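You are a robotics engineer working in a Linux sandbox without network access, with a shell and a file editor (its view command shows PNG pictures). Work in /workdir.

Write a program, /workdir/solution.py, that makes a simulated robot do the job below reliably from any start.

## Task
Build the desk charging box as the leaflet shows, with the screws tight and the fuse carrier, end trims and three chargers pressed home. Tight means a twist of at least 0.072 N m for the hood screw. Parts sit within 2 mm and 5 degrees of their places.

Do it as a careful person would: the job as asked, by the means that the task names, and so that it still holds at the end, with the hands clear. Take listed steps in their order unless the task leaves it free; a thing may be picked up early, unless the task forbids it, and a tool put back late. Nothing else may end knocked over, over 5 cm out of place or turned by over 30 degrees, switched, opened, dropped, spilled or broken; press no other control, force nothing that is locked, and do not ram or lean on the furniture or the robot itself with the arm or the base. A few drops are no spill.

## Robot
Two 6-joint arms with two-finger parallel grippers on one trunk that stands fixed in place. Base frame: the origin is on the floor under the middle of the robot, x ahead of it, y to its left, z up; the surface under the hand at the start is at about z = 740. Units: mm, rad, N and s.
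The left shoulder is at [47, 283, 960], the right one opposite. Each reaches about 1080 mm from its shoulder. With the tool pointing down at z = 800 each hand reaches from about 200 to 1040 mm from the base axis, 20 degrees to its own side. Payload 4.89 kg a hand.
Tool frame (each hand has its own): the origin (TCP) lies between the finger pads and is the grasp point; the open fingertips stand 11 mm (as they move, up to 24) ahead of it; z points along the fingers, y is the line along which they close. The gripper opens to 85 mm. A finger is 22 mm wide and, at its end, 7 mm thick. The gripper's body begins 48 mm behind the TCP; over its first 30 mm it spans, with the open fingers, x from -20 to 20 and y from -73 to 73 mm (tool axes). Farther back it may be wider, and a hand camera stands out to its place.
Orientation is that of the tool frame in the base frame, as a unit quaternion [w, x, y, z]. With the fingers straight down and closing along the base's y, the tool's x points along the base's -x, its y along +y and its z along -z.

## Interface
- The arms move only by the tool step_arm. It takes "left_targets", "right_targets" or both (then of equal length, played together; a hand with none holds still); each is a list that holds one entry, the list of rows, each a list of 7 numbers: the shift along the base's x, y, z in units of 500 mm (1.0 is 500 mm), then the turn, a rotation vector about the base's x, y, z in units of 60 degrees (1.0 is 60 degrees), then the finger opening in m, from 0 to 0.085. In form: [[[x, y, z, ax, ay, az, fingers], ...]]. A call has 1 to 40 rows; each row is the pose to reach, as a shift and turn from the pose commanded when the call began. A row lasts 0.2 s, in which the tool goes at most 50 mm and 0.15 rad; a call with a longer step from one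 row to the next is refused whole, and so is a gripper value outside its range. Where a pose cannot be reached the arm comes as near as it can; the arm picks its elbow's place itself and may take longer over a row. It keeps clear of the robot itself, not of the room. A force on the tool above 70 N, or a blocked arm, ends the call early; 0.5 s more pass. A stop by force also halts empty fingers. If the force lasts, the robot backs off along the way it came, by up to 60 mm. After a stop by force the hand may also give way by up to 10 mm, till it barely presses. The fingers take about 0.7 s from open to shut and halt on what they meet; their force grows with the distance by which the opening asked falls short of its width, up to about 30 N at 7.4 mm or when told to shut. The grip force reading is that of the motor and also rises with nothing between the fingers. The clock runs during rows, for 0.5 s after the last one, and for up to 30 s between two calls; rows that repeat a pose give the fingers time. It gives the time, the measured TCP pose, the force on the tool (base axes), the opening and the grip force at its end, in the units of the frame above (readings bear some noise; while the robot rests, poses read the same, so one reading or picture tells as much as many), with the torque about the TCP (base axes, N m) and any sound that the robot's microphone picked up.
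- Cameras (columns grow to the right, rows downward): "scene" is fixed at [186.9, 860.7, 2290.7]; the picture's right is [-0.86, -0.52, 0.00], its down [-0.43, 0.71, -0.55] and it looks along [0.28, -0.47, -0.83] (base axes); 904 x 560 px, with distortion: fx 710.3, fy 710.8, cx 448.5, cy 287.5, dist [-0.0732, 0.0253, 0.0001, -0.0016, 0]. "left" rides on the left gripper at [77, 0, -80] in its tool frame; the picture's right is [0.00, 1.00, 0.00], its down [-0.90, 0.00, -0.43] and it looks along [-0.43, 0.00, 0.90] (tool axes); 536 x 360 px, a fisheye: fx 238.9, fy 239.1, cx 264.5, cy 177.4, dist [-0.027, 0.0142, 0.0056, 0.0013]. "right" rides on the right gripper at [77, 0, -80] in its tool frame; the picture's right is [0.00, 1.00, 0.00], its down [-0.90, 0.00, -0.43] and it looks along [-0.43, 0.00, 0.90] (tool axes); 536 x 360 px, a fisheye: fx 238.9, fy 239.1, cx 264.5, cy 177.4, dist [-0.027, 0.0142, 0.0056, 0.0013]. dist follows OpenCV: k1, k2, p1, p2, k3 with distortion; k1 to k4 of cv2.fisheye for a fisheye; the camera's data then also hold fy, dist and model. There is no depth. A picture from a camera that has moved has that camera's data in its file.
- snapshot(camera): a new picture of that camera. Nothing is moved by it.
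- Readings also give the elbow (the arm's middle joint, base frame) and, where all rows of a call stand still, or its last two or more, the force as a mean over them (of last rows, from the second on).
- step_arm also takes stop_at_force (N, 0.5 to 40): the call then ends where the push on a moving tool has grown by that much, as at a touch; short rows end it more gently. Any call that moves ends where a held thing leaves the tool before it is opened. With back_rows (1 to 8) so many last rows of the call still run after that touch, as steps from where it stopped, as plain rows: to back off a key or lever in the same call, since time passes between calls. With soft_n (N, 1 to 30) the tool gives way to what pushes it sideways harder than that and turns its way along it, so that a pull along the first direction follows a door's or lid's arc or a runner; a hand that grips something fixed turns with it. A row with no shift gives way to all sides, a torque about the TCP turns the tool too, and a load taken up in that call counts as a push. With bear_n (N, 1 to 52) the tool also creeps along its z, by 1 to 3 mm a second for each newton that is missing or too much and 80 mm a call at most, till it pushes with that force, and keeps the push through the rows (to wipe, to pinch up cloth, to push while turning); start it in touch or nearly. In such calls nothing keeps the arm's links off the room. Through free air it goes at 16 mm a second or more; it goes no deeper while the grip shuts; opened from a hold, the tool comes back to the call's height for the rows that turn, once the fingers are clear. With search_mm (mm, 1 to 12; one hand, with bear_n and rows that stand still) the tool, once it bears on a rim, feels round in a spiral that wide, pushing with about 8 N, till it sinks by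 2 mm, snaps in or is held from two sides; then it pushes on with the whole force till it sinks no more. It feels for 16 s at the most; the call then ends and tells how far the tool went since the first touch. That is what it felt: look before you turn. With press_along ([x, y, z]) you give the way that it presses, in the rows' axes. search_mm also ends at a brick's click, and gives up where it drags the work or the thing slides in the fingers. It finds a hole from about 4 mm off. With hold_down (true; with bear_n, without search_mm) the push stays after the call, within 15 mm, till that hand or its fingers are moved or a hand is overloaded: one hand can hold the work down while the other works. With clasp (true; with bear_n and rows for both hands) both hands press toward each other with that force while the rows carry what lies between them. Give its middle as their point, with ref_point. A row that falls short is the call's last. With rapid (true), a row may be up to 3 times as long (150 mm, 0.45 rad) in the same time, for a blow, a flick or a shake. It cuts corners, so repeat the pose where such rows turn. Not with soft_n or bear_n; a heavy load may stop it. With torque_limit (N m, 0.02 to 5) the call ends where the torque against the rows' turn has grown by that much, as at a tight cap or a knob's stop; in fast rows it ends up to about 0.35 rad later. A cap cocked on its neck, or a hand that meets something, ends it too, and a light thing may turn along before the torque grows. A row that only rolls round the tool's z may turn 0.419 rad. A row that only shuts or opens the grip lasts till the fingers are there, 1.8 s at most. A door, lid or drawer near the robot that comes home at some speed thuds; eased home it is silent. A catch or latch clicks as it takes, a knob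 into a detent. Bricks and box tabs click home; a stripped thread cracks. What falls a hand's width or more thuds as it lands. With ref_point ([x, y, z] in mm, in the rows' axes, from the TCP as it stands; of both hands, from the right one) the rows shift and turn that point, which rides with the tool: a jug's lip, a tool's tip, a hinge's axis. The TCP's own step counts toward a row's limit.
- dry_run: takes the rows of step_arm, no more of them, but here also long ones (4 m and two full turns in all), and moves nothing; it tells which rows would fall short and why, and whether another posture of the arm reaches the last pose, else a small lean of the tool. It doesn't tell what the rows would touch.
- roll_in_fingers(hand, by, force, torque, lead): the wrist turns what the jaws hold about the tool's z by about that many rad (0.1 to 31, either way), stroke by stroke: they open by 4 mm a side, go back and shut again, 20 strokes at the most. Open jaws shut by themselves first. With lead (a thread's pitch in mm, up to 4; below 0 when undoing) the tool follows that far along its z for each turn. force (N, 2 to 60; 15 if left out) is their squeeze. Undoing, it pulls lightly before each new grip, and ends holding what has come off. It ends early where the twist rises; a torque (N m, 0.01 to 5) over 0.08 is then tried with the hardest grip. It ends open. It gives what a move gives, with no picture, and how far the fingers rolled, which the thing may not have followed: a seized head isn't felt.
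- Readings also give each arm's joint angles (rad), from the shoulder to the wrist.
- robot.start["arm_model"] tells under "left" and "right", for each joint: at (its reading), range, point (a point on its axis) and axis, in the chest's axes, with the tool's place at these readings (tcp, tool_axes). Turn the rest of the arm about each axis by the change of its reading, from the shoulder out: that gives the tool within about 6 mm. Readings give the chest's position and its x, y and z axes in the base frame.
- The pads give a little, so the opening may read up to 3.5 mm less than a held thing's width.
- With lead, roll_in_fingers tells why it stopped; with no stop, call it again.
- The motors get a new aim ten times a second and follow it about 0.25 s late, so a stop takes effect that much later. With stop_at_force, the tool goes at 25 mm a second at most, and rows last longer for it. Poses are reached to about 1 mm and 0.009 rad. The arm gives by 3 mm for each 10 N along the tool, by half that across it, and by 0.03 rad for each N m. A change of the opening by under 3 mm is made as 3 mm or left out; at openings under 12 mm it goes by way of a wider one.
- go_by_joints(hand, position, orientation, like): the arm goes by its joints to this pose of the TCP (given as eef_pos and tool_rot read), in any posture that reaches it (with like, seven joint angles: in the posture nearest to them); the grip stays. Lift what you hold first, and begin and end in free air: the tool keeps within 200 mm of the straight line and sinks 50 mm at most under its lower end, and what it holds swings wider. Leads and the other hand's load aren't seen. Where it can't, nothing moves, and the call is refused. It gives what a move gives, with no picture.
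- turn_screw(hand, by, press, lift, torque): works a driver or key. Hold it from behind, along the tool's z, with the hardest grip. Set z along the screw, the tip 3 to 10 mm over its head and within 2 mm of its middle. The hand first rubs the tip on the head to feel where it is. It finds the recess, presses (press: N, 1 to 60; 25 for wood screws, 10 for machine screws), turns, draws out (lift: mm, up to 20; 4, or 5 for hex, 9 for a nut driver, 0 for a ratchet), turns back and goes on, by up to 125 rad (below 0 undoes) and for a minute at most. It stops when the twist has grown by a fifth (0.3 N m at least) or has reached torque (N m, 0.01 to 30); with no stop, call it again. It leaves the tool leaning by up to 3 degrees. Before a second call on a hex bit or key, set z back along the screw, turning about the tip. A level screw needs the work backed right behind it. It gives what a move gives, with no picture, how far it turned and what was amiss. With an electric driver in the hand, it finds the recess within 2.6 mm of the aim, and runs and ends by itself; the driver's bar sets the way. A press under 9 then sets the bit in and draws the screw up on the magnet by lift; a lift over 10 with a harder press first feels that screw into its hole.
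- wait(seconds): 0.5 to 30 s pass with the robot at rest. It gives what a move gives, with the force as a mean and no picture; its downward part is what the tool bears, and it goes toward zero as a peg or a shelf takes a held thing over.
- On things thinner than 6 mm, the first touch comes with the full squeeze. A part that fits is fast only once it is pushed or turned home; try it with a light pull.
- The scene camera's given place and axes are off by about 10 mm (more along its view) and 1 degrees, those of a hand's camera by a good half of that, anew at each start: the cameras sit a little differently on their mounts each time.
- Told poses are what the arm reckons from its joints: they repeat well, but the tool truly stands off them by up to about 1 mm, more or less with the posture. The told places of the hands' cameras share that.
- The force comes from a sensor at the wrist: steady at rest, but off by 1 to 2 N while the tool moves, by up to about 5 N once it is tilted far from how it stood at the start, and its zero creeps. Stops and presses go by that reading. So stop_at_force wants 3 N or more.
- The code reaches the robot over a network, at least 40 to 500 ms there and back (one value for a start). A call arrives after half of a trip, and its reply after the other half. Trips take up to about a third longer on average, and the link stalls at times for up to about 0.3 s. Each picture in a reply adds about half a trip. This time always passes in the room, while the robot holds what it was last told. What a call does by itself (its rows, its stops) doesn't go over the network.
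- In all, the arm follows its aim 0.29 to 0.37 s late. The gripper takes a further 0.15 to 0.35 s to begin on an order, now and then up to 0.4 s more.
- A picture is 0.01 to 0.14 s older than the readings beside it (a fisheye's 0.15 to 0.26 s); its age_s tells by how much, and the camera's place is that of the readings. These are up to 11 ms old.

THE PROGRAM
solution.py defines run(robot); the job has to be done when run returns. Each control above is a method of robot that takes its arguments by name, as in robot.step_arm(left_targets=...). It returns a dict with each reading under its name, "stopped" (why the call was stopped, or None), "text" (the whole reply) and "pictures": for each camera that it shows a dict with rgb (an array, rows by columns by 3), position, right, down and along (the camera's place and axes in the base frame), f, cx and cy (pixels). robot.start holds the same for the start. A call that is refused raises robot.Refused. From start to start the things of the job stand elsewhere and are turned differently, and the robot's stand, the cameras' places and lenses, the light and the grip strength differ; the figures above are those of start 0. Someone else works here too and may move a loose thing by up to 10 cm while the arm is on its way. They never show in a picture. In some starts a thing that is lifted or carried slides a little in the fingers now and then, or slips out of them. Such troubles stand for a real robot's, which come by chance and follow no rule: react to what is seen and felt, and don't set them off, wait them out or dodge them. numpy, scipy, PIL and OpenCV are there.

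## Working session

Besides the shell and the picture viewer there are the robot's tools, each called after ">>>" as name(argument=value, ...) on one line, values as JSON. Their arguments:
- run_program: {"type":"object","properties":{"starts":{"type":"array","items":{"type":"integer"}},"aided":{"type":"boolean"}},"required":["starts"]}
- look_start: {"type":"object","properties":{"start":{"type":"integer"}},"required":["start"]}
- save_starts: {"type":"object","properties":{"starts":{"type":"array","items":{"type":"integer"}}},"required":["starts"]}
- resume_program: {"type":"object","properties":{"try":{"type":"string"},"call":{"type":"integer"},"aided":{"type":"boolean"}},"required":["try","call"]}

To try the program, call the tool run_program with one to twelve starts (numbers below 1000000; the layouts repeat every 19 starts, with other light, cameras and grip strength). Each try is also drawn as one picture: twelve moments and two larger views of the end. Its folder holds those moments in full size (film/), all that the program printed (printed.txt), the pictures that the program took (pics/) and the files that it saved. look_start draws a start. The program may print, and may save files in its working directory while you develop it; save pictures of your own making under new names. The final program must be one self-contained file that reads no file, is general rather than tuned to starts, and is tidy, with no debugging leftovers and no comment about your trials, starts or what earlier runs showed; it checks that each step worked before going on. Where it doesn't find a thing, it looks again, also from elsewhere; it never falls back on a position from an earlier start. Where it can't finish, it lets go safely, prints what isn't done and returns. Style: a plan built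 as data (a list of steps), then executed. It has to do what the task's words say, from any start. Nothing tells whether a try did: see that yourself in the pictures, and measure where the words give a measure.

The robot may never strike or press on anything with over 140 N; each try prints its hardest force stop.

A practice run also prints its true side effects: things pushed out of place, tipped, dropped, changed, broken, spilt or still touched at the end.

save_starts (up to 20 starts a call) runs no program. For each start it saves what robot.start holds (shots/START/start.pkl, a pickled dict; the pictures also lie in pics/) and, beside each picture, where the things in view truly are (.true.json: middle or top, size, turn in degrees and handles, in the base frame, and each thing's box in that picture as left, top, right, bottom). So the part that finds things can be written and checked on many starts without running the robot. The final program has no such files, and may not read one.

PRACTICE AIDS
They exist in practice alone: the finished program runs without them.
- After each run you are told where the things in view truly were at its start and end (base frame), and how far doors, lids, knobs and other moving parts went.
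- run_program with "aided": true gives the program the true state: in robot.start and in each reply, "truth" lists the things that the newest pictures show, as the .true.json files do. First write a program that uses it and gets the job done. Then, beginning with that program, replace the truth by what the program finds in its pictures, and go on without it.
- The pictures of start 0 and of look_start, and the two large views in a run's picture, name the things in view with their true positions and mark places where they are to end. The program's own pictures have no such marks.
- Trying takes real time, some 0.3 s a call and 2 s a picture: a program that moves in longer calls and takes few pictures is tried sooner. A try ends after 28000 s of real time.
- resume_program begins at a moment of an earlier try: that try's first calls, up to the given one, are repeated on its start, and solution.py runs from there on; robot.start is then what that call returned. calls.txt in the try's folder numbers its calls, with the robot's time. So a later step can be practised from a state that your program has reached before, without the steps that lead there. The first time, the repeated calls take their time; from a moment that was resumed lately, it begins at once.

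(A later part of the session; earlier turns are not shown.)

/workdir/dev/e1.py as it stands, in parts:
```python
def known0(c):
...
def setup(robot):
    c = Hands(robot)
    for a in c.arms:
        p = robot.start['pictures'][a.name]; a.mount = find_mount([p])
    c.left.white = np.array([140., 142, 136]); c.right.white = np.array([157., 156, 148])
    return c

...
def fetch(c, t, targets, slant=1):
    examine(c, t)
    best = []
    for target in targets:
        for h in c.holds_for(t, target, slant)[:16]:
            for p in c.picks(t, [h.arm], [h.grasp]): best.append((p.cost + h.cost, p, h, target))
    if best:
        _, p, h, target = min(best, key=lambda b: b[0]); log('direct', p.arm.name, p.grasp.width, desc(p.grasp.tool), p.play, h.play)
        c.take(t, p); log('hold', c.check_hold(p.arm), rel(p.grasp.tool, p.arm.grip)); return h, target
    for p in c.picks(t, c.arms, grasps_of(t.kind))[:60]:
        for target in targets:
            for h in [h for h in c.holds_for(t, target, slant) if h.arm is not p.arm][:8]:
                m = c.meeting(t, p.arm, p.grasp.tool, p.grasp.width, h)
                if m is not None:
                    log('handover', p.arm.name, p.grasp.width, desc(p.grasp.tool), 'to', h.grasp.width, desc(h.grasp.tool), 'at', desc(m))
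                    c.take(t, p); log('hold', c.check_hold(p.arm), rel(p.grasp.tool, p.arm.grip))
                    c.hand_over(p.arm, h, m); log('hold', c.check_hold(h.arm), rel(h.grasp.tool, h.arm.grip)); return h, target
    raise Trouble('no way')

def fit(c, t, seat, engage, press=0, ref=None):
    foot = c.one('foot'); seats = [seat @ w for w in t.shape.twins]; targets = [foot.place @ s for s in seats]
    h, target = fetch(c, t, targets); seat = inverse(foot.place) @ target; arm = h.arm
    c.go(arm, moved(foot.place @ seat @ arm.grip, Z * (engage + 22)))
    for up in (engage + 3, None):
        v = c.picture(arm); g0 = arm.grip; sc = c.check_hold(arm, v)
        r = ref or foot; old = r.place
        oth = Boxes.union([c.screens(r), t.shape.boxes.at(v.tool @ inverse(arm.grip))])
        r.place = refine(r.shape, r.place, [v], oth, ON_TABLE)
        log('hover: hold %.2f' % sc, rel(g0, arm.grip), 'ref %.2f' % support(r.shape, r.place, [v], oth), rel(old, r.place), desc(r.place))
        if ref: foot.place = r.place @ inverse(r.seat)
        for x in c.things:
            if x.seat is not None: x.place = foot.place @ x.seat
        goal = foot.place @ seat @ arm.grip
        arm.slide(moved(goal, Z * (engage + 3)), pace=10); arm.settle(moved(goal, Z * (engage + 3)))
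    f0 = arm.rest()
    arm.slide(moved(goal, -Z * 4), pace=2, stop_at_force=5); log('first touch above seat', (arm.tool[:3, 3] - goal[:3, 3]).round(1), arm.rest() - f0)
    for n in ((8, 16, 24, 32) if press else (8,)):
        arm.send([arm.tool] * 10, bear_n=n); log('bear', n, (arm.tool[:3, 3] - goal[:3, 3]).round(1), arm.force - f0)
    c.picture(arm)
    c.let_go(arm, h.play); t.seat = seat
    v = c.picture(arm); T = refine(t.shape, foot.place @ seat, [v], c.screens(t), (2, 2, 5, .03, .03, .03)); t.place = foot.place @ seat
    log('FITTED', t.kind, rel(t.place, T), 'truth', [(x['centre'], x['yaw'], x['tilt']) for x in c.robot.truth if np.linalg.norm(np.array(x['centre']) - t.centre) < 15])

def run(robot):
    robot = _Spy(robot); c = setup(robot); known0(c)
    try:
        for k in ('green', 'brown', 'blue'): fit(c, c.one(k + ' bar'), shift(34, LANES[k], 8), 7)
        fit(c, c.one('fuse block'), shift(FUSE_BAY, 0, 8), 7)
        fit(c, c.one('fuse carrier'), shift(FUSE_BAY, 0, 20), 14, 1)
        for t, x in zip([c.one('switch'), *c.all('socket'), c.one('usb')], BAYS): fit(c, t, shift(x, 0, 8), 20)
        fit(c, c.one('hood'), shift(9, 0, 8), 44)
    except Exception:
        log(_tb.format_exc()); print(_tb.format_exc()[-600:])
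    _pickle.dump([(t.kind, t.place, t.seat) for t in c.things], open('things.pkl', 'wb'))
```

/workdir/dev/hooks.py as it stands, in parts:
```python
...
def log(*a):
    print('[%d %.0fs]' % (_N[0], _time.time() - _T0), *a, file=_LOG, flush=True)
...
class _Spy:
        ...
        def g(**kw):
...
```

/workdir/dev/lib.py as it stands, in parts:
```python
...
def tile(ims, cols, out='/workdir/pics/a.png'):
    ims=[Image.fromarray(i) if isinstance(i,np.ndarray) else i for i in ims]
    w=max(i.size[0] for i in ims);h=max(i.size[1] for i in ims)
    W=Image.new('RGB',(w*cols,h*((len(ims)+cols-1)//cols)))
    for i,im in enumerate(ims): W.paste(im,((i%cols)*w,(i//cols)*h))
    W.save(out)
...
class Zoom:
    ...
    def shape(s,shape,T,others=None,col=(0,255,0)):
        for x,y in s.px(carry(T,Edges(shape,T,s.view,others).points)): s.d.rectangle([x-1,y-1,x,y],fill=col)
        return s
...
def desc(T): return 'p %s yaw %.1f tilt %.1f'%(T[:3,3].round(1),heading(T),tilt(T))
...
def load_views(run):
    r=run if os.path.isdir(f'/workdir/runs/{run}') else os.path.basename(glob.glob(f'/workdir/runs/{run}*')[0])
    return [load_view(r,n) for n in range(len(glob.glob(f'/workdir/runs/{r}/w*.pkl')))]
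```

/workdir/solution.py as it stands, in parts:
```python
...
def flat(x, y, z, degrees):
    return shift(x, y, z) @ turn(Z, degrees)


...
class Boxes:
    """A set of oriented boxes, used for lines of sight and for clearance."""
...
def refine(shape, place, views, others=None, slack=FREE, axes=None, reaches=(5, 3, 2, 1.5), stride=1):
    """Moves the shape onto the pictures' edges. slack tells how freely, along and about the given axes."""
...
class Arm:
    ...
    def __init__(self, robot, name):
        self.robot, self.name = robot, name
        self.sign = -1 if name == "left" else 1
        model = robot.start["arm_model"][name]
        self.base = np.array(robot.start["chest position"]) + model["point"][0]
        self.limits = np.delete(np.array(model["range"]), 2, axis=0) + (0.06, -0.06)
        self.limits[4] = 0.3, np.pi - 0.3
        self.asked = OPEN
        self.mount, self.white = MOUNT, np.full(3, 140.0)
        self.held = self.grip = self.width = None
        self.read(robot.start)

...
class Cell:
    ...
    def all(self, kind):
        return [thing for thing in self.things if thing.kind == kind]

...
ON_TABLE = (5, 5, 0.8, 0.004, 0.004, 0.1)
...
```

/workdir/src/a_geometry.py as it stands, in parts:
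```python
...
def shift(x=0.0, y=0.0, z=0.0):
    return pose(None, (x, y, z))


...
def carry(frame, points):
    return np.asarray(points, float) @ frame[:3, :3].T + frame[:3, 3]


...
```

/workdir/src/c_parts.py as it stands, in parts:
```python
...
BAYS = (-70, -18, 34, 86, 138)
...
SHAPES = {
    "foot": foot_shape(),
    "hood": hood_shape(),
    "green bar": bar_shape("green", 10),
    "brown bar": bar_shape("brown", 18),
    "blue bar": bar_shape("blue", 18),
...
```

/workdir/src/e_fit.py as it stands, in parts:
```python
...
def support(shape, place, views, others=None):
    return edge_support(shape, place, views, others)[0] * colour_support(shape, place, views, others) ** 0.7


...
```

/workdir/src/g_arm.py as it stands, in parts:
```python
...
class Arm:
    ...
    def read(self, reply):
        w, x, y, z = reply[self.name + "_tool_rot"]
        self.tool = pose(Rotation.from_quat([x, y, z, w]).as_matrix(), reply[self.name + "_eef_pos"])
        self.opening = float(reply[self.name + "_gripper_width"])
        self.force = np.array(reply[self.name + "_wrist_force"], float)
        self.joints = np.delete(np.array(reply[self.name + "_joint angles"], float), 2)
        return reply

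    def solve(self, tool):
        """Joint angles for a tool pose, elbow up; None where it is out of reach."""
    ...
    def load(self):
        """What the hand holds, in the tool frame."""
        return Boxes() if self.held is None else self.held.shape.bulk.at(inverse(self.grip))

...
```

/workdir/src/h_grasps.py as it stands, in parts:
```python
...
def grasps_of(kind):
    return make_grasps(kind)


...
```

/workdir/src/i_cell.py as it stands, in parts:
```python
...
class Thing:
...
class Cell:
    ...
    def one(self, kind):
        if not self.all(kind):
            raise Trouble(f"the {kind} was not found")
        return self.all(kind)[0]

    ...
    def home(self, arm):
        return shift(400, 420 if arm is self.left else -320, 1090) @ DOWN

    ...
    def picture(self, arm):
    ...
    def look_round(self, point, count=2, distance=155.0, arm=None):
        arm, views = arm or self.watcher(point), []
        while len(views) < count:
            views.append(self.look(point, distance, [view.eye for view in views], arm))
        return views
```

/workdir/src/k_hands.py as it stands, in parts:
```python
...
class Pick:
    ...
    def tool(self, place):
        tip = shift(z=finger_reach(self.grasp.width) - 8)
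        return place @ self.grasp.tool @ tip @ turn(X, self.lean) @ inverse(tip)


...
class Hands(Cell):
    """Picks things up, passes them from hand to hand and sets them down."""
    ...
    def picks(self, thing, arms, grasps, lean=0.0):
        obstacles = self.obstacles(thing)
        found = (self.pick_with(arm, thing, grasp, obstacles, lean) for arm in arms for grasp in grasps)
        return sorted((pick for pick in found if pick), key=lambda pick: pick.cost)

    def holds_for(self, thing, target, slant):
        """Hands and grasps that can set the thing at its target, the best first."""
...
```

```bash
cd /workdir && grep -v "^\[[0-9]* [0-9]*s\]     \(step_arm\|picture\|wait\)" runs/008_start0/log.txt | cut -c1-220 | head -70; grep STOP runs/008_start0/log.txt | cut -c1-250
```

```text
[6 9s] examine green bar 0.34 [796.5 -13.4 763. ] y-90.0 t0.2
[6 9s] direct right 5.0 [ 0.   0.  28.4] y-0.0 t180.0 7.0 4.0
[14 18s] hold 0.0014195636406588203 [0.05 0.15 0.23] [ 0.3 -0.1 -0. ]
[16 20s] hover: hold 0.00 [ 0.12 -0.03  0.1 ] [ 0.1 -0.3 -0. ] ref 0.74 [ 0.16 -0.55  0.03] [ 0.  -0.  -0.1] [671.8   4.6 740. ] y-94.2 t0.0
[20 24s] hover: hold 0.00 [0.1  0.04 0.2 ] [ 0.2 -0.2  0. ] ref 0.71 [ 0.12  0.06 -0.01] [ 0. -0. -0.] [671.9   4.5 740. ] y-94.2 t0.1
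[26 30s] first touch above seat [-0.3  0.5  2.4] [0.5 3.3 0.6]
[27 32s] bear 8 [0.3 0.2 1.4] [-1.8  2.1  7.7]
[31 37s] FITTED green bar [0.06 0.46 0.12] [-0.1  0.   0.2] truth [([670.0, -30.0, 753.0], -94.0, 0)]
[35 42s] examine brown bar 0.56 [833.4 -15.4 761.9] y-89.7 t0.1
[35 42s] direct right 5.0 [ 0.   0.  36.4] y-0.0 t180.0 7.0 4.0
[44 53s] hold 0.8237125845314562 [-0.04  0.09  0.18] [0.1 0.1 0. ]
[46 57s] hover: hold 0.76 [-0.35  0.08 -0.35] [0.1 0.7 0. ] ref 0.70 [0.16 0.11 0.01] [ 0. -0.  0.] [672.    4.3 740. ] y-94.2 t0.1
[49 60s] hover: hold 0.76 [-0.3   0.07 -0.28] [0.1 0.6 0. ] ref 0.68 [-0.12 -0.19 -0.07] [0. 0. 0.] [671.8   4.4 739.9] y-94.1 t0.1
[55 67s] first touch above seat [-0.3 -0.2  0.1] [0.1 0.3 1.5]
[56 68s] bear 8 [ 0.  -0.2 -0. ] [-1.3 -0.7  8.7]
[60 73s] FITTED brown bar [-0.05 -0.16  0.29] [ 0.1 -0.   0. ] truth [([670.0, -30.0, 753.0], -94.0, 0), ([657.0, -29.0, 757.0], -94.0, 0)]
[64 78s] examine blue bar 0.46 [869.7 -14.3 762.1] y-90.1 t0.0
[64 79s] direct right 5.0 [ 0.   0.  36.4] y-0.0 t180.0 7.0 4.0
[73 88s] hold 9.866893203858493e-10 [-0.01  0.12  0.27] [0.1 0.  0. ]
[75 91s] hover: hold 0.00 [-0.29  0.16 -0.11] [0.1 0.6 0. ] ref 0.64 [-0.19 -0.06 -0.1 ] [ 0.  0. -0.] [671.8   4.6 739.8] y-94.1 t0.1
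[79 94s] hover: hold 0.00 [-0.12  0.04 -0.04] [ 0.   0.3 -0. ] ref 0.58 [0.17 0.22 0.23] [ 0.1 -0.   0. ] [672.    4.4 740.1] y-94.1 t0.2
[85 99s] first touch above seat [ 0.  -0.1 -0.4] [ 0.2 -0.9  0.8]
[86 101s] bear 8 [ 0.3  0.  -0.5] [-0.5 -0.9  6. ]
[90 105s] FITTED blue bar [ 0.27 -0.16  1.17] [-0.5 -0.7  0. ] truth [([670.0, -30.0, 753.0], -94.0, 0), ([682.0, -31.0, 757.0], -94.0, 0)]
[96 116s] examine fuse block 0.76 [686.  433.3 748.7] y69.6 t21.4
[96 117s] direct left 45.0 [ 0.  0. 30.] y180.0 t180.0 7.0 4.0
[104 127s] hold 0.7155667215969171 [ 0.41  0.12 -0.1 ] [ 0.2 -0.3 -0.1]
[107 134s] hover: hold 0.72 [-0.06  0.03  0.16] [ 0.1  0.2 -0.1] ref 0.70 [ 0.1   0.26 -0.13] [-0.1  0.  -0. ] [672.2   4.3 739.9] y-94.1 t0.1
[111 138s] hover: hold 0.71 [-0.29  0.02  0.22] [ 0.1  0.3 -0. ] ref 0.68 [-0.31  0.02  0.21] [-0.   0.1  0. ] [672.3   4.6 740.2] y-94.1 t0.1
[117 146s] first touch above seat [-0.1 -0.2 -0. ] [-0.6  0.1  1.1]
[118 148s] bear 8 [ 0.3 -0.4 -0.2] [-2.2  0.9  9.2]
[122 151s] FITTED fuse block [ 0.33  0.28 -0.25] [-0.3 -0.1  0.3] truth [([681.0, 122.0, 761.0], 86.0, 0)]
[127 157s] examine fuse carrier 0.71 [805.5 217.3 748.6] y87.0 t61.6
[127 159s] handover left 26.0 [-26.    0.   14.5] y-180.0 t90.0 to 12.0 [ 0.   0.  40.5] y-90.0 t180.0 at [490.    6.8 992. ] y-169.2 t56.3
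[136 168s] hold 0.7827680124709319 [ 0.94  0.02 -0.03] [-0.  -0.3  0. ]
[148 185s] hold 0.4769368723760697 [0.45 0.03 0.43] [-0.1  0.   0.1]
[151 191s] hover: hold 0.53 [-0.09  0.    0.01] [-0. -0.  0.] ref 0.68 [ 0.13 -0.04 -0.61] [-0.   0.1 -0. ] [672.2   4.5 739.5] y-94.1 t0.1
[155 196s] hover: hold 0.61 [-0.08  0.01  0.11] [-0. -0.  0.] ref 0.63 [-0.13  0.25 -0.35] [0.  0.  0.1] [672.5   4.6 739.2] y-94.0 t0.2
[160 201s] first touch above seat [-0.1  0.1  9.8] [-0.1  0.2 -0.1]
[161 204s] bear 8 [0.1 0.3 7.8] [-1.7 -1.2  7.6]
[162 206s] bear 16 [0.4 0.5 2.5] [-3.9 -2.1 14.2]
[163 209s] bear 24 [0.5 0.6 2.2] [-6.1 -3.7 22.7]
[164 212s] bear 32 [0.8 0.6 1.5] [-6.9 -4.4 31. ]
[168 216s] FITTED fuse carrier [0.33 0.74 2.27] [-0.   0.   0.2] truth [([681.0, 123.0, 761.0], 86.0, 0), ([681.0, 123.0, 776.0], 85.0, 0)]
[175 226s] examine switch 0.66 [743.9 365.1 751.9] y89.4 t0.6
[175 255s] Traceback (most recent call last):
  File "solution.py", line 1456, in run
    for t, x in zip([c.one('switch'), *c.all('socket'), c.one('usb')], BAYS): fit(c, t, shift(x, 0, 8), 20)
                                                                              ~~~^^^^^^^^^^^^^^^^^^^^^^^^^^
  File "solution.py", line 1428, in fit
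    h, target = fetch(c, t, targets); seat = inverse(foot.place) @ target; arm = h.arm
                ~~~~~^^^^^^^^^^^^^^^
  File "solution.py", line 1424, in fetch
    raise Trouble('no way')
<run_path>.Trouble: no way

[25 29s]     step_arm 8 {'stop_at_force': 5} r [668.9, -29.2, 778.3] F[0.6, 2.9, 0.2] w4.8 g28.0 t 38.4 STOP stopped in row 6 (right hand): the force on the tool changed by as much as was asked; the commanded pose now lies on the row's line, as far a
[54 66s]     step_arm 8 {'stop_at_force': 5} r [656.4, -28.0, 784.9] F[0.3, 0.4, 1.1] w4.8 g27.2 t 77.4 STOP stopped in row 8 (right hand): the force on the tool changed by as much as was asked; the commanded pose now lies on the row's line, as far a
[84 98s]     step_arm 9 {'stop_at_force': 5} r [681.6, -29.9, 784.1] F[0.3, 0.1, 1.7] w4.8 g26.9 t 118.2 STOP stopped in row 9 (right hand): the force on the tool changed by as much as was asked; the commanded pose now lies on the row's line, as far 
[116 145s]     step_arm 8 {'stop_at_force': 5} l [680.8, 122.7, 777.8] F[-0.6, 0.0, 0.9] w44.8 g29.6 t 174.9 STOP stopped in row 8 (left hand): the force on the tool changed by as much as was asked; the commanded pose now lies on the row's line, as f
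[159 200s]     step_arm 12 {'stop_at_force': 5} r [680.3, 122.9, 809.2] F[-0.2, 0.4, 0.4] w12.0 g30.0 t 240.4 STOP stopped in row 7 (right hand): the force on the tool changed by as much as was asked; the commanded pose now lies on the row's line, as
```

View /workdir/runs/008_start0/film.png

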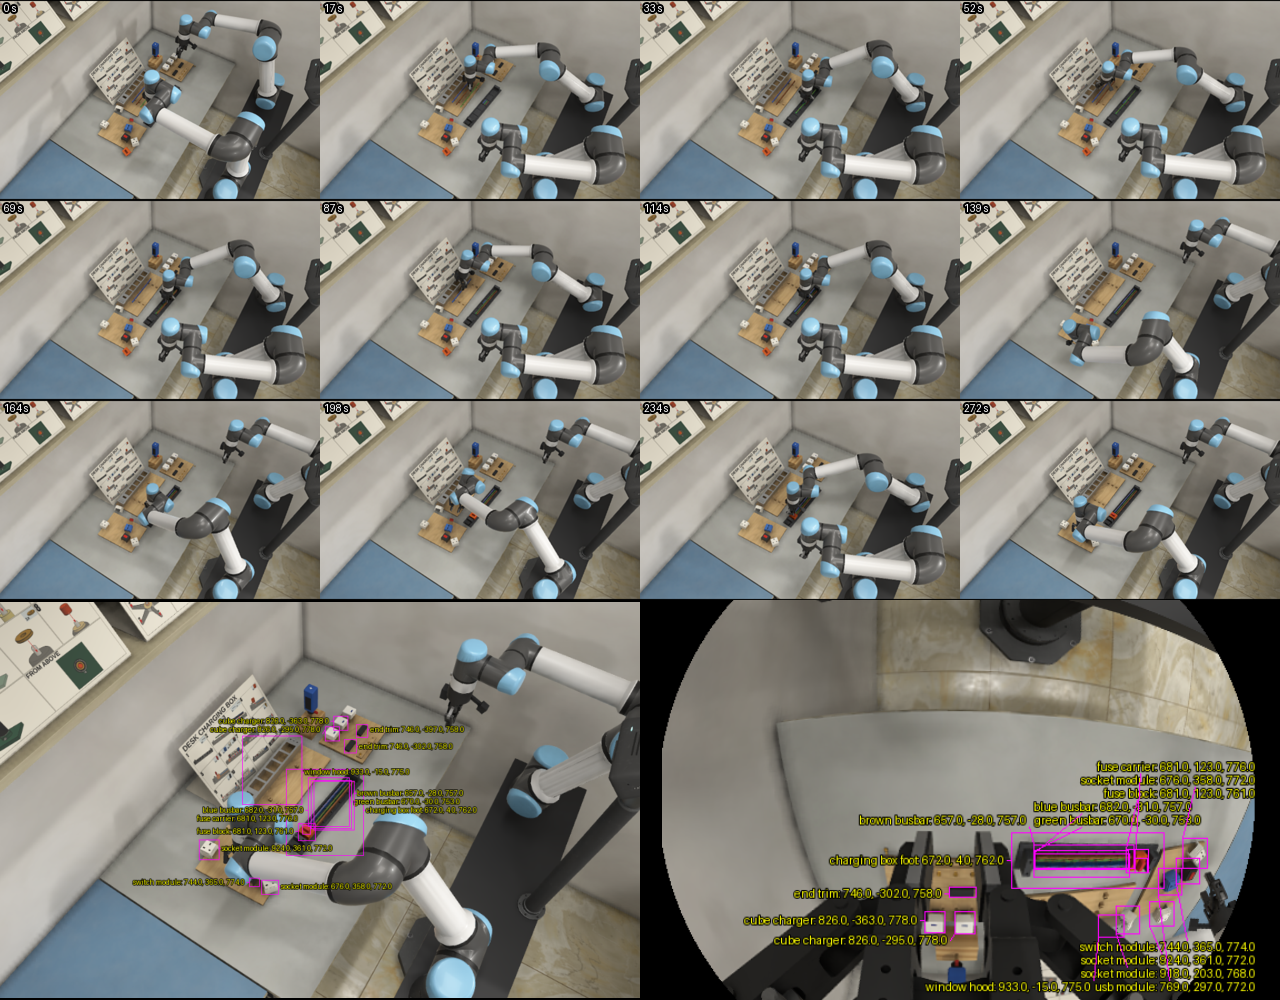

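```bash
cd /workdir/dev && cat > t1.py <<'EOF'
from lib import *
exec(open('e1.py').read().split('def run(')[0])
class R: start=pickle.load(open('../shots/0/start.pkl','rb'))
c=Hands(R); known0(c)
c.things=[Thing(*x) for x in pickle.load(open('../runs/008_start0/things.pkl','rb'))]
foot=c.one('foot'); t=c.one('switch')
print(desc(foot.place))
H=c.holds_for(t,foot.place@shift(BAYS[0],0,8),1); print(len(H))
for h in H[:80:4]: print(h.arm.name,desc(h.grasp.tool),h.play,round(h.cost,2))
P=c.picks(t,c.arms,grasps_of('switch')); print(len(P),len(grasps_of('switch')))
for h in P[:20]: print(h.arm.name,desc(h.grasp.tool),h.play,round(h.cost,2))
v=load_views('008_start0')
print(len(v))
tile([Zoom(x,t.centre,110,500).shape(t.shape,t.place).im for x in v[-2:]]+[Zoom(x,c.one('fuse carrier').centre,40,500,gain=1.5).shape(SHAPES['fuse carrier'],c.one('fuse carrier').place).im for x in v[-4:-2]],2)
EOF
python3 t1.py
```

```text
p [672.5   4.6 739.2] yaw -94.0 tilt 0.2
84
right p [ 0.  0. 34.] yaw -0.0 tilt 180.0 4.0 0.4
right p [ 0.  0. 34.] yaw 180.0 tilt 180.0 4.0 0.46
right p [ 0.  0. 45.] yaw -0.0 tilt 180.0 4.0 0.51
right p [ 0.  0. 49.] yaw -0.0 tilt 180.0 4.0 0.63
right p [ 0.  0. 52.] yaw -0.0 tilt 180.0 4.0 0.7
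right p [-11.4   0.   34. ] yaw -0.0 tilt 180.0 4.0 0.78
left p [-11.4   0.   34. ] yaw -0.0 tilt 180.0 4.0 0.82
right p [11.4  0.  34. ] yaw 180.0 tilt 180.0 4.0 0.84
left p [-11.4   0.   40. ] yaw -0.0 tilt 180.0 4.0 0.86
right p [-11.4   0.   45. ] yaw -0.0 tilt 180.0 4.0 0.89
left p [ 0.  0. 52.] yaw -90.0 tilt 180.0 4.0 0.93
right p [11.4  0.  45. ] yaw 180.0 tilt 180.0 4.0 0.95
left p [11.4  0.  49. ] yaw 180.0 tilt 180.0 4.0 1.03
left p [11.4  0.  49. ] yaw -0.0 tilt 180.0 4.0 1.05
right p [ 0.  0. 54.] yaw -90.0 tilt 180.0 4.0 1.08
left p [-11.4   0.   52. ] yaw 180.0 tilt 180.0 4.0 1.1
right p [-11.4   0.   52. ] yaw 180.0 tilt 180.0 4.0 1.14
right p [ 0.  11.4 52. ] yaw -90.0 tilt 180.0 4.0 1.33
right p [ 0.  11.4 52. ] yaw 90.0 tilt 180.0 4.0 1.42
right p [  0.  -11.4  54. ] yaw -90.0 tilt 180.0 4.0 1.46
84 690
left p [ 0.  0. 40.] yaw 90.0 tilt 180.0 7.0 0.63
left p [ 0.  0. 45.] yaw 90.0 tilt 180.0 7.0 0.68
left p [ 0.  0. 49.] yaw 90.0 tilt 180.0 7.0 0.78
left p [ 0.  0. 52.] yaw 90.0 tilt 180.0 7.0 0.93
left p [ 0.  11.4 40. ] yaw 90.0 tilt 180.0 7.0 1.01
left p [ 0.  0. 54.] yaw 90.0 tilt 180.0 7.0 1.06
left p [ 0.  11.4 45. ] yaw 90.0 tilt 180.0 7.0 1.06
left p [ 0.   3.  39.2] yaw 90.0 tilt 165.0 7.0 1.09
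left p [ 0.  -3.  39.2] yaw 90.0 tilt 165.0 7.0 1.1
left p [ 0.   4.5 44.9] yaw 90.0 tilt 165.0 7.0 1.15
left p [ 0.  -4.5 44.9] yaw 90.0 tilt 165.0 7.0 1.16
left p [11.4  0.  26. ] yaw 180.0 tilt 180.0 4.5 1.16
left p [ 0.  11.4 49. ] yaw 90.0 tilt 180.0 7.0 1.16
left p [11.4  0.  26. ] yaw -0.0 tilt 180.0 4.5 1.17
left p [  0.  -11.4  40. ] yaw 90.0 tilt 180.0 7.0 1.18
left p [11.4  0.  34. ] yaw 180.0 tilt 180.0 4.5 1.21
left p [11.4  0.  34. ] yaw -0.0 tilt 180.0 4.5 1.22
left p [  0.  -11.4  45. ] yaw 90.0 tilt 180.0 7.0 1.23
left p [ 0.   4.1 35.1] yaw 90.0 tilt 150.0 7.0 1.23
left p [11.4  0.  40. ] yaw 180.0 tilt 180.0 4.5 1.25
46
```

```bash
cd /workdir && cat >> dev/hooks.py <<'EOF'
_STATE = None
def snap(c, **extra):
    idx = lambda t: None if t is None else c.things.index(t)
    d = dict(things=[{k: v for k, v in vars(t).items() if k != 'views'} for t in c.things], room=vars(c.room),
        arms=[dict(mount=a.mount, white=a.white, asked=a.asked, held=idx(a.held), grip=a.grip, width=a.width) for a in c.arms],
        start={k: c.robot.start[k] for k in ('arm_model', 'chest position')}, extra=extra, call=_N[0],
        more={k: v for k, v in vars(c).items() if k not in ('robot', 'left', 'right', 'arms', 'things', 'room') and k in getattr(c, 'SAVED', ())})
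    _pickle.dump(d, open('state_%04d.pkl' % _N[0], 'wb')); log('snap', _N[0], extra)
def restore(robot, cls):
    import base64
    d = _pickle.loads(base64.b64decode(_STATE)); robot.start = {**d['start'], **robot.start}; _N[0] = d['call']
    c = cls(robot); c.room = Boxes(**d['room']); c.things = [Thing(**t) for t in d['things']]; vars(c).update(d.get('more', {}))
    for a, s in zip(c.arms, d['arms']):
        vars(a).update(s); a.held = None if s['held'] is None else c.things[s['held']]
    c.extra = d['extra']
    return c
EOF
cat > dev/build.sh <<'EOF'
#!/bin/bash
# build.sh [extra dev files... | state.pkl]  -> solution.py
cd /workdir; cat src/*.py > solution.py
for f in "$@"; do
  if [[ $f == *.pkl ]]; then echo "_STATE = '$(base64 -w0 $f)'" >> solution.py; else cat $f >> solution.py; fi
done
python3 -c "import ast;ast.parse(open('/workdir/solution.py').read())" && wc -l solution.py
EOF
cd dev && python3 - <<'EOF'
from lib import *
exec(open('e1.py').read().split('def run(')[0])
class R: start=pickle.load(open('../shots/0/start.pkl','rb'))
c=setup(R); known0(c)
c.things=[Thing(*x) for x in pickle.load(open('../runs/008_start0/things.pkl','rb'))]
foot=c.one('foot'); foot.place=flat(672.2,4.5,740,-94.1)
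for t in c.things:
    if t.seat is not None: t.place=foot.place@t.seat
d = dict(things=[{k: v for k, v in vars(t).items() if k != 'views'} for t in c.things], room=vars(c.room),
        arms=[dict(mount=a.mount, white=a.white, asked=85., held=None, grip=None, width=None) for a in c.arms],
        start={k: c.robot.start[k] for k in ('arm_model', 'chest position')}, extra={}, call=175)
pickle.dump(d,open('s175.pkl','wb'))
s=open('e1.py').read().split('def run(')[0]
s=s.replace("c.holds_for(t, target, slant)[:16]:","c.holds_for(t, target, slant):").replace("log('FITTED'","snap(c); log('FITTED'")
s=s.replace("r.place = refine(r.shape, r.place, [v], oth, ON_TABLE)","r.place = refine(r.shape, r.place, [v], oth, (5,5,.1,.0005,.0005,.1))")
open('e1base.py','w').write(s)
open('e2.py','w').write('''
def run(robot):
    robot = _Spy(robot); c = restore(robot, Hands)
    try:
        for t, x in zip([c.one('switch'), *c.all('socket'), c.one('usb')], BAYS): fit(c, t, shift(x, 0, 8), 20)
        fit(c, c.one('hood'), shift(9, 0, 8), 44)
    except Exception:
        log(_tb.format_exc()); print(_tb.format_exc()[-600:])
    snap(c)
''')
EOF
cd ..; dev/build.sh dev/hooks.py dev/e1base.py dev/e2.py dev/s175.pkl; tail -3 runs/008_start0/calls.txt | cut -c1-200
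```

```text
1475 solution.py
173 271.2 s step_arm
174 272.4 s step_arm
175 272.4 s snapshot
```

>>> resume_program(try="008_start0", call=175, aided=true)

```text
start 0: the program ran to its end; ended at 535 s after 166 calls; force stops 0; side effects: none; picture: runs/009_start0/film.png
truly, at the start (base frame, mm): charging box foot middle [672.0, 4.0, 762.0], turned -94.0 degrees; green busbar middle [797.0, -15.0, 767.0], turned -90.0 degrees; brown busbar middle [833.0, -15.0, 771.0], turned -90.0 degrees; blue busbar middle [869.0, -15.0, 771.0], turned -90.0 degrees; fuse block middle [685.0, 438.0, 761.0], turned -110.0 degrees; switch module middle [744.0, 365.0, 774.0], turned -91.0 degrees; socket module middle [676.0, 358.0, 772.0], turned -128.0 degrees; socket module middle [924.0, 361.0, 772.0], turned -175.0 degrees; socket module middle [918.0, 203.0, 768.0], turned -79.0 degrees; usb module middle [769.0, 297.0, 772.0], turned 105.0 degrees; window hood middle [933.0, -15.0, 775.0], turned -90.0 degrees; fuse carrier middle [797.0, 226.0, 756.0], turned -87.0 degrees; hood screw middle [651.0, -459.0, 743.0], turned 125.0 degrees; end trim middle [746.0, -302.0, 758.0], turned 0.0 degrees; end trim middle [746.0, -397.0, 758.0], turned 0.0 degrees; cube charger middle [826.0, -295.0, 778.0], turned -90.0 degrees
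truly, at the end (base frame, mm): charging box foot middle [672.0, 4.0, 762.0], turned -94.0 degrees; fuse block middle [681.0, 123.0, 761.0], turned 86.0 degrees; switch module middle [678.0, 74.0, 770.0], turned -94.0 degrees; socket module middle [674.0, 23.0, 768.0], turned -94.0 degrees; socket module middle [670.0, -29.0, 768.0], turned -94.0 degrees; socket module middle [666.0, -81.0, 768.0], turned -94.0 degrees; usb module middle [663.0, -133.0, 768.0], turned 86.0 degrees; window hood middle [933.0, -15.0, 775.0], turned -90.0 degrees; fuse carrier middle [682.0, 123.0, 776.0], turned 85.0 degrees; end trim middle [746.0, -302.0, 758.0], turned 0.0 degrees; end trim middle [746.0, -397.0, 758.0], turned 0.0 degrees; cube charger middle [826.0, -295.0, 778.0], turned -90.0 degrees; cube charger middle [826.0, -363.0, 778.0], turned -90.0 degrees; cube charger middle [825.0, -431.0, 778.0], turned -90.0 degrees; busbar board middle [875.0, -15.0, 753.0], turned -90.0 degrees; charging box leaflet middle [1080.0, -15.0, 873.0], turned -90.0 degrees
Traceback (most recent call last):
  File "solution.py", line 1471, in run
    fit(c, c.one('hood'), shift(9, 0, 8), 44)
    ~~~^^^^^^^^^^^^^^^^^^^^^^^^^^^^^^^^^^^^^^
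  File "solution.py", line 1444, in fit
    h, target = fetch(c, t, targets); seat = inverse(foot.place) @ target; arm = h.arm
                ~~~~~^^^^^^^^^^^^^^^
  File "solution.py", line 1440, in fetch
    raise Trouble('no way')
<run_path>.Trouble: no way
```

```bash
cd /workdir && cat > dev/lg.sh <<'EOF'
#!/bin/bash
f=$(ls -d /workdir/runs/$1* | head -1)/log.txt
grep -v "^\[[0-9]* [0-9]*s\]     \(step_arm\|picture\|wait\)" $f | cut -c1-${2:-200}
EOF
chmod +x dev/lg.sh; dev/lg.sh 009 | head -50; ls runs/009_start0 | grep state
```

```text
[180 201s] examine switch 0.65 [743.7 365.3 751.9] y-90.6 t0.8
[180 202s] direct left 44.8 [ 0.  0. 52.] y-90.0 t180.0 7.0 4.0
[189 213s] hold 0.695092700142521 [0.03 0.07 0.34] [0.1 1.  0. ]
[191 216s] hover: hold 0.70 [-0.27  0.03  0.2 ] [ 0.   0.1 -0. ] ref 0.75 [-0.31  0.49 -0.04] [0. 0. 0.] [672.7   4.8 740. ] y-94.1 t0.0
[195 219s] hover: hold 0.68 [ 0.45 -0.01  0.12] [-0.  -1.2  0. ] ref 0.74 [ 0.08  0.04 -0.06] [-0.  0. -0.] [672.8   4.7 739.9] y-94.1 t0.0
[200 224s] first touch above seat [ 0.1 -0.3  0.1] [-0.5 -0.4  0.9]
[201 226s] bear 8 [ 0.4 -0.4 -0.1] [-1.7  0.2  7.3]
[205 230s] snap 205 {}
[205 230s] FITTED switch [ 0.32  0.36 -0.02] [ 0.4 -0.2  0. ] truth [([678.0, 74.0, 770.0], -94.0, 0)]
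[209 236s] examine socket 0.76 [676.4 358.6 752.1] y-128.5 t0.2
[209 237s] direct left 44.8 [ 0.  0. 34.] y-0.0 t180.0 7.0 4.0
[218 246s] hold 0.7538839850937752 [ 0.06 -0.04 -0.36] [-0.1  0.6 -0.1]
[220 249s] hover: hold 0.34 [-0.15  0.14 -0.15] [ 0.2 -1.   0. ] ref 0.69 [-0.05 -0.14  0.01] [-0.  -0.  -0.1] [672.6   4.8 739.9] y-94.2 t0.0
[224 253s] hover: hold 0.36 [ 0.38  0.22 -0.5 ] [ 0.4 -1.1 -0.2] ref 0.67 [-0.24  0.28  0.02] [-0. -0.  0.] [672.9   5.  739.9] y-94.1 t0.0
[230 261s] first touch above seat [ 0.1 -0.2  4.2] [ 0.2 -0.3  1.3]
[231 264s] bear 8 [0.3 0.  4. ] [-0.1 -0.8  8.8]
[235 269s] snap 235 {}
[235 269s] FITTED socket [-0.32 -0.1   0.62] [-0.4  0.3  0.2] truth [([674.0, 23.0, 768.0], -94.0, 0)]
[240 278s] examine socket 0.80 [924.6 360.9 751.6] y-175.3 t0.4
[240 278s] direct left 44.8 [ 0.  0. 34.] y-0.0 t180.0 7.0 4.0
[249 289s] hold 0.7390599746850544 [0.4  0.12 0.39] [0.4 0.2 0. ]
[251 293s] hover: hold 0.67 [-0.08  0.08  0.15] [ 0.1  0.2 -0.1] ref 0.69 [ 0.24 -0.25  0.01] [-0. -0. -0.] [672.6   4.8 739.9] y-94.2 t0.0
[253 296s] hover: hold 0.67 [ 0.    0.01 -0.04] [-0.  -0.1 -0. ] ref 0.66 [-0.1   0.1   0.01] [-0. -0.  0.] [672.8   4.8 739.9] y-94.2 t0.0
[257 301s] first touch above seat [-0.   0.3  0.3] [0.5 0.  1.3]
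[258 304s] bear 8 [0.2 0.2 0.3] [-2.   1.3  9.3]
[262 308s] snap 262 {}
[262 308s] FITTED socket [ 0.04 -0.    0.57] [-0.3  0.2  0.3] truth [([670.0, -29.0, 768.0], -94.0, 0)]
[267 317s] examine socket 0.61 [914.9 220.1 758.2] y-77.8 t59.2
[267 323s] handover left 44.8 [-12.4   0.   11. ] y0.0 t90.0 to 44.8 [ 0.  0. 49.] y-0.0 t180.0 at [494.1   9.6 988.6] y-169.2 t56.3
[276 333s] hold 0.43993395427287696 [ 0.06 -0.14 -1.02] [-0.3 -0.9 -0. ]
[289 352s] hold 0.7357448960360883 [-0.19  0.15 -0.2 ] [0.3 1.1 0.1]
[293 361s] hover: hold 0.78 [-0.19  0.04  0.05] [0.1 0.3 0.2] ref 0.72 [ 0.1 -0.7 -0. ] [0. 0. 0.] [672.    4.8 739.9] y-94.1 t0.0
[297 365s] hover: hold 0.77 [-0.06 -0.    0.09] [ 0.1 -0.   0. ] ref 0.72 [ 0.07  0.01 -0.01] [-0.  0.  0.] [672.1   4.7 739.9] y-94.1 t0.0
[303 371s] first touch above seat [ 0.3 -0.1  0.5] [-0.2 -0.8  0.4]
[304 373s] bear 8 [0.5 0.  0.3] [-1.  -1.1  7.9]
[308 377s] snap 308 {}
[308 377s] FITTED socket [0.19 0.19 0.75] [-0.5 -0.   0.1] truth [([666.0, -81.0, 768.0], -94.0, 0)]
[313 385s] examine usb 0.77 [769.5 297.3 752.2] y104.8 t0.2
[313 386s] direct left 44.8 [ 0.  0. 34.] y-0.0 t180.0 7.0 4.0
[320 393s] hold 0.7554178515919637 [ 0.42 -0.   -0.43] [-0.1  0.3 -0. ]
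[322 397s] hover: hold 0.74 [ 0.08  0.   -0.02] [-0.1 -0.1  0.1] ref 0.67 [-0.    0.61 -0.01] [-0.  0. -0.] [672.7   4.7 739.9] y-94.1 t0.0
[326 401s] hover: hold 0.75 [-0.08 -0.    0.02] [-0.1 -0.2 -0. ] ref 0.71 [-0.12 -0.39  0.  ] [-0. -0.  0.] [672.3   4.8 739.9] y-94.1 t0.0
[332 409s] first touch above seat [ 0.3 -0.1  0. ] [ 0.1 -0.1  1.2]
[333 412s] bear 8 [ 0.5 -0.2 -0.1] [-1.3  1.   8.5]
[337 416s] snap 337 {}
[337 416s] FITTED usb [ 0.31 -0.7   0.8 ] [-0.1 -0.1  0.2] truth [([663.0, -133.0, 768.0], 86.0, 0)]
[341 422s] examine hood 0.63 [933.6 -14.6 752.3] y-90.0 t0.3
[341 425s] Traceback (most recent call last):
  File "solution.py", line 1471, in run
    fit(c, c.one('hood'), shift(9, 0, 8), 44)
state_0205.pkl
state_0235.pkl
state_0262.pkl
state_0308.pkl
state_0337.pkl
state_0341.pkl
```

```bash
cd /workdir/dev && cat >> lib.py <<'EOF'
def offline(state, cls=None, start=None):
    d=pickle.load(open(state,'rb')); s=int(state.split('_start')[1].split('/')[0]) if start is None else start
    class R: start=pickle.load(open(f'/workdir/shots/{s%19}/start.pkl','rb'))
    c=(cls or Hands)(R); c.room=Boxes(**d['room']); c.things=[Thing(**t) for t in d['things']]; vars(c).update(d.get('more', {}))
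    for a,st in zip(c.arms,d['arms']):
        vars(a).update(st); a.held=None if st['held'] is None else c.things[st['held']]
        a.tool=c.home(a); a.joints=a.solve(a.tool)
    return c
EOF
cat > t1.py <<'EOF'
from lib import *
c=offline('../runs/009_start0/state_0341.pkl')
foot=c.one('foot'); t=c.one('hood')
H=c.holds_for(t,foot.place@shift(9,0,8),35); print(len(H))
for lean in (0,5,-5,10,-10):
  P=c.picks(t,c.arms,[g for g in grasps_of('hood') if g.slant<50],lean); print(lean,len(P))
  for h in P[:4]: print(h.arm.name,desc(h.grasp.tool),h.play,round(h.cost,2),h.arm.solve(h.tool(t.place)))
EOF
python3 t1.py
```

```text
148
0 18
right p [16.7  0.  48.5] yaw -0.0 tilt 150.0 7.0 1.34 [ 0.16  1.36  0.34  1.8   1.05 -1.39]
right p [16.7  0.  48.5] yaw 180.0 tilt 150.0 7.0 1.35 [0.16 1.36 0.34 1.8  1.05 1.75]
left p [-13.7   0.   43.3] yaw 180.0 tilt 150.0 7.0 1.46 [ 0.19  1.46  0.14  1.72  1.06 -1.35]
left p [-13.7   0.   43.3] yaw -0.0 tilt 150.0 7.0 1.48 [0.19 1.46 0.14 1.72 1.06 1.79]
5 16
right p [ 3.7  0.  33.2] yaw -0.0 tilt 165.0 8.25 1.5 [ 0.24  1.38  0.29  1.82  1.34 -1.3 ]
right p [ 5.7  0.  40.9] yaw -0.0 tilt 165.0 8.25 1.56 [ 0.24  1.37  0.29  1.82  1.34 -1.3 ]
right p [ 9.7  0.  36.3] yaw -0.0 tilt 150.0 8.25 1.56 [ 0.17  1.29  0.55  2.03  1.07 -1.33]
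left p [-9.7  0.  36.3] yaw -0.0 tilt 150.0 8.25 1.59 [0.2  1.34 0.45 2.   1.08 1.85]
-5 16
right p [ 3.7  0.  33.2] yaw 180.0 tilt 165.0 8.25 1.52 [0.24 1.38 0.29 1.82 1.34 1.84]
left p [-9.7  0.  36.3] yaw 180.0 tilt 150.0 8.25 1.56 [ 0.2   1.34  0.45  2.    1.08 -1.29]
right p [ 9.7  0.  36.3] yaw 180.0 tilt 150.0 8.25 1.59 [0.17 1.29 0.55 2.03 1.07 1.81]
right p [ 5.7  0.  40.9] yaw 180.0 tilt 165.0 8.25 1.59 [0.24 1.37 0.29 1.82 1.34 1.84]
10 27
right p [ 0.   0.  34.6] yaw -0.0 tilt 180.0 9.5 1.81 [ 0.32  1.46  0.1   1.74  1.63 -1.26]
right p [ 3.7  0.  33.2] yaw -0.0 tilt 165.0 9.5 1.91 [ 0.25  1.28  0.52  2.05  1.36 -1.28]
left p [-3.7  0.  33.2] yaw -0.0 tilt 165.0 9.5 1.95 [0.28 1.35 0.39 1.98 1.38 1.9 ]
right p [ 5.7  0.  40.9] yaw -0.0 tilt 165.0 9.5 1.98 [ 0.24  1.27  0.52  2.04  1.36 -1.28]
-10 27
right p [ 0.   0.  34.6] yaw 180.0 tilt 180.0 9.5 1.84 [0.32 1.46 0.1  1.74 1.63 1.88]
left p [-3.7  0.  33.2] yaw 180.0 tilt 165.0 9.5 1.91 [ 0.28  1.35  0.39  1.98  1.38 -1.24]
right p [ 3.7  0.  33.2] yaw 180.0 tilt 165.0 9.5 1.93 [0.25 1.28 0.52 2.05 1.36 1.86]
left p [-5.7  0.  40.9] yaw 180.0 tilt 165.0 9.5 1.98 [ 0.28  1.33  0.4   1.98  1.37 -1.25]
```

```bash
cd /workdir && sed -i 's/def fit(c, t, seat, engage, press=0, ref=None):/def fit(c, t, seat, engage, press=0, ref=None, slant=1):/; s/h, target = fetch(c, t, targets);/h, target = fetch(c, t, targets, slant);/' dev/e1base.py && cat > dev/e2.py <<'EOF'

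def run(robot):
    robot = _Spy(robot); c = restore(robot, Hands)
    try:
        fit(c, c.one('hood'), shift(9, 0, 8), 44, slant=35)
        hood = c.one('hood')
        for x in (-169, 169):
            c.look_round(carry(hood.place, (x, 0, 39)), 3, 115, arm=c.right)
        c.look_round(c.one('rack').centre, 3, 120, arm=c.right)
        d = c.one('driver'); d.views = c.look_round(carry(d.place, (0, 0, 150)), 3, 200, arm=c.right)
        d.place = refine(d.shape, d.place, d.views, None, (5, 5, 2, .03, .03, .1)); log('driver', desc(d.place), support(d.shape, d.place, d.views))
    except Exception:
        log(_tb.format_exc()); print(_tb.format_exc()[-600:])
    snap(c)
EOF
dev/build.sh dev/hooks.py dev/e1base.py dev/e2.py runs/009_start0/state_0341.pkl; tail -2 runs/009_start0/calls.txt
```

```text
1480 solution.py
340 535.0 s step_arm
341 535.0 s snapshot
```

>>> resume_program(try="009_start0", call=341, aided=true)

```text
start 0: the program ran to its end; ended at 634 s after 59 calls; force stops 0; side effects: none; picture: runs/010_start0/film.png
truly, at the start (base frame, mm): charging box foot middle [672.0, 4.0, 762.0], turned -94.0 degrees; green busbar middle [797.0, -15.0, 767.0], turned -90.0 degrees; brown busbar middle [833.0, -15.0, 771.0], turned -90.0 degrees; blue busbar middle [869.0, -15.0, 771.0], turned -90.0 degrees; fuse block middle [685.0, 438.0, 761.0], turned -110.0 degrees; switch module middle [744.0, 365.0, 774.0], turned -91.0 degrees; socket module middle [676.0, 358.0, 772.0], turned -128.0 degrees; socket module middle [924.0, 361.0, 772.0], turned -175.0 degrees; socket module middle [918.0, 203.0, 768.0], turned -79.0 degrees; usb module middle [769.0, 297.0, 772.0], turned 105.0 degrees; window hood middle [933.0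, -15.0, 775.0], turned -90.0 degrees; fuse carrier middle [797.0, 226.0, 756.0], turned -87.0 degrees; hood screw middle [651.0, -459.0, 743.0], turned 125.0 degrees; end trim middle [746.0, -302.0, 758.0], turned 0.0 degrees; end trim middle [746.0, -397.0, 758.0], turned 0.0 degrees; cube charger middle [826.0, -295.0, 778.0], turned -90.0 degrees
truly, at the end (base frame, mm): charging box foot middle [672.0, 4.0, 762.0], turned -94.0 degrees; fuse block middle [681.0, 123.0, 761.0], turned 86.0 degrees; switch module middle [678.0, 74.0, 770.0], turned -94.0 degrees; socket module middle [674.0, 23.0, 768.0], turned -94.0 degrees; socket module middle [670.0, -30.0, 768.0], turned -94.0 degrees; socket module middle [666.0, -81.0, 768.0], turned -94.0 degrees; usb module middle [663.0, -133.0, 768.0], turned 86.0 degrees; window hood middle [672.0, -6.0, 771.0], turned -94.0 degrees; fuse carrier middle [682.0, 123.0, 776.0], turned 85.0 degrees; end trim middle [746.0, -302.0, 758.0], turned 0.0 degrees; end trim middle [746.0, -397.0, 758.0], turned 0.0 degrees; cube charger middle [826.0, -295.0, 778.0], turned -90.0 degrees; cube charger middle [826.0, -363.0, 778.0], turned -90.0 degrees; cube charger middle [825.0, -431.0, 778.0], turned -90.0 degrees; electric cross screwdriver middle [932.0, -310.0, 899.0], turned -90.0 degrees; way bar (green end pushed in: it drives in; red: o middle [928.0, -310.0, 848.0], slid to 5.0 (shut -5.0, open 5.0)
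truly, parts that move: way bar (green end pushed in: it drives in; red: o slides from -5 (shut) to 5 (open) mm: 5 at the start, 5 to 5 on the way, 5 at the end
```

```bash
cd /workdir && dev/lg.sh 010; python3 - <<'EOF'
import json,glob
for s in range(39):
    seen={}
    for f in glob.glob(f'/workdir/shots/{s}/pics/*.true.json'):
        d=json.load(open(f))
        L=d if isinstance(d,list) else d.get('things',d)
        for t in L:
            if 'driver' in t['name'] or 'way' in t['name'] or 'stand' in t['name']: seen[t['name'][:12]]={k:v for k,v in t.items() if k not in('name','box')}
    print(s,seen)
EOF
cd dev; cat > t1.py <<'EOF'
from lib import *
v=load_views('010_start0'); print(len(v))
tile([x.picture['rgb'] for x in v[-12:]],3)
EOF
python3 t1.py
```

```text
[345 201s] examine hood 0.66 [933.5 -14.5 752.2] y-89.9 t0.3
[345 201s] direct left 58.0 [-13.7   0.   43.3] y180.0 t150.0 7.0 4.0
[354 214s] hold 0.5734202424357849 [-0.2  -0.03  0.63] [-0.3  0.1 -0. ]
[356 218s] hover: hold 0.68 [ 0.09 -0.03 -0.09] [-0.  0.  0.] ref 0.66 [-0.83  0.44 -0.  ] [ 0. -0.  0.] [672.8   5.6 739.9] y-94.1 t0.0
[360 221s] hover: hold 0.67 [ 0.01 -0.03 -0.01] [-0. -0.  0.] ref 0.79 [0.   0.08 0.  ] [ 0.   0.  -0.1] [672.9   5.6 739.9] y-94.1 t0.0
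[367 230s] first touch above seat [ 0.4 -0.1  4.8] [0.4 0.  0.2]
[368 234s] bear 8 [ 0.2 -2.   0.2] [0.  8.  6.4]
[372 240s] snap 372 {}
[372 240s] FITTED hood [ 1.51 -0.56  0.33] [-1.6  0.1  0.1] truth [([672.0, 4.0, 762.0], -94.0, 0), ([672.0, -6.0, 771.0], -94.0, 0)]
[400 284s] driver [ 935.2 -312.7  738.8] y-2.2 t1.0 0.4477097336568693
[400 284s] snap 400 {}
0 {}
1 {}
2 {}
3 {}
4 {}
5 {}
6 {}
7 {}
8 {}
9 {}
10 {}
11 {}
12 {}
13 {}
14 {}
15 {}
16 {}
17 {}
18 {}
19 {}
20 {}
21 {}
22 {}
23 {}
24 {}
25 {}
26 {}
27 {}
28 {}
29 {}
30 {}
31 {}
32 {}
33 {}
34 {}
35 {}
36 {}
37 {}
38 {}
20
```

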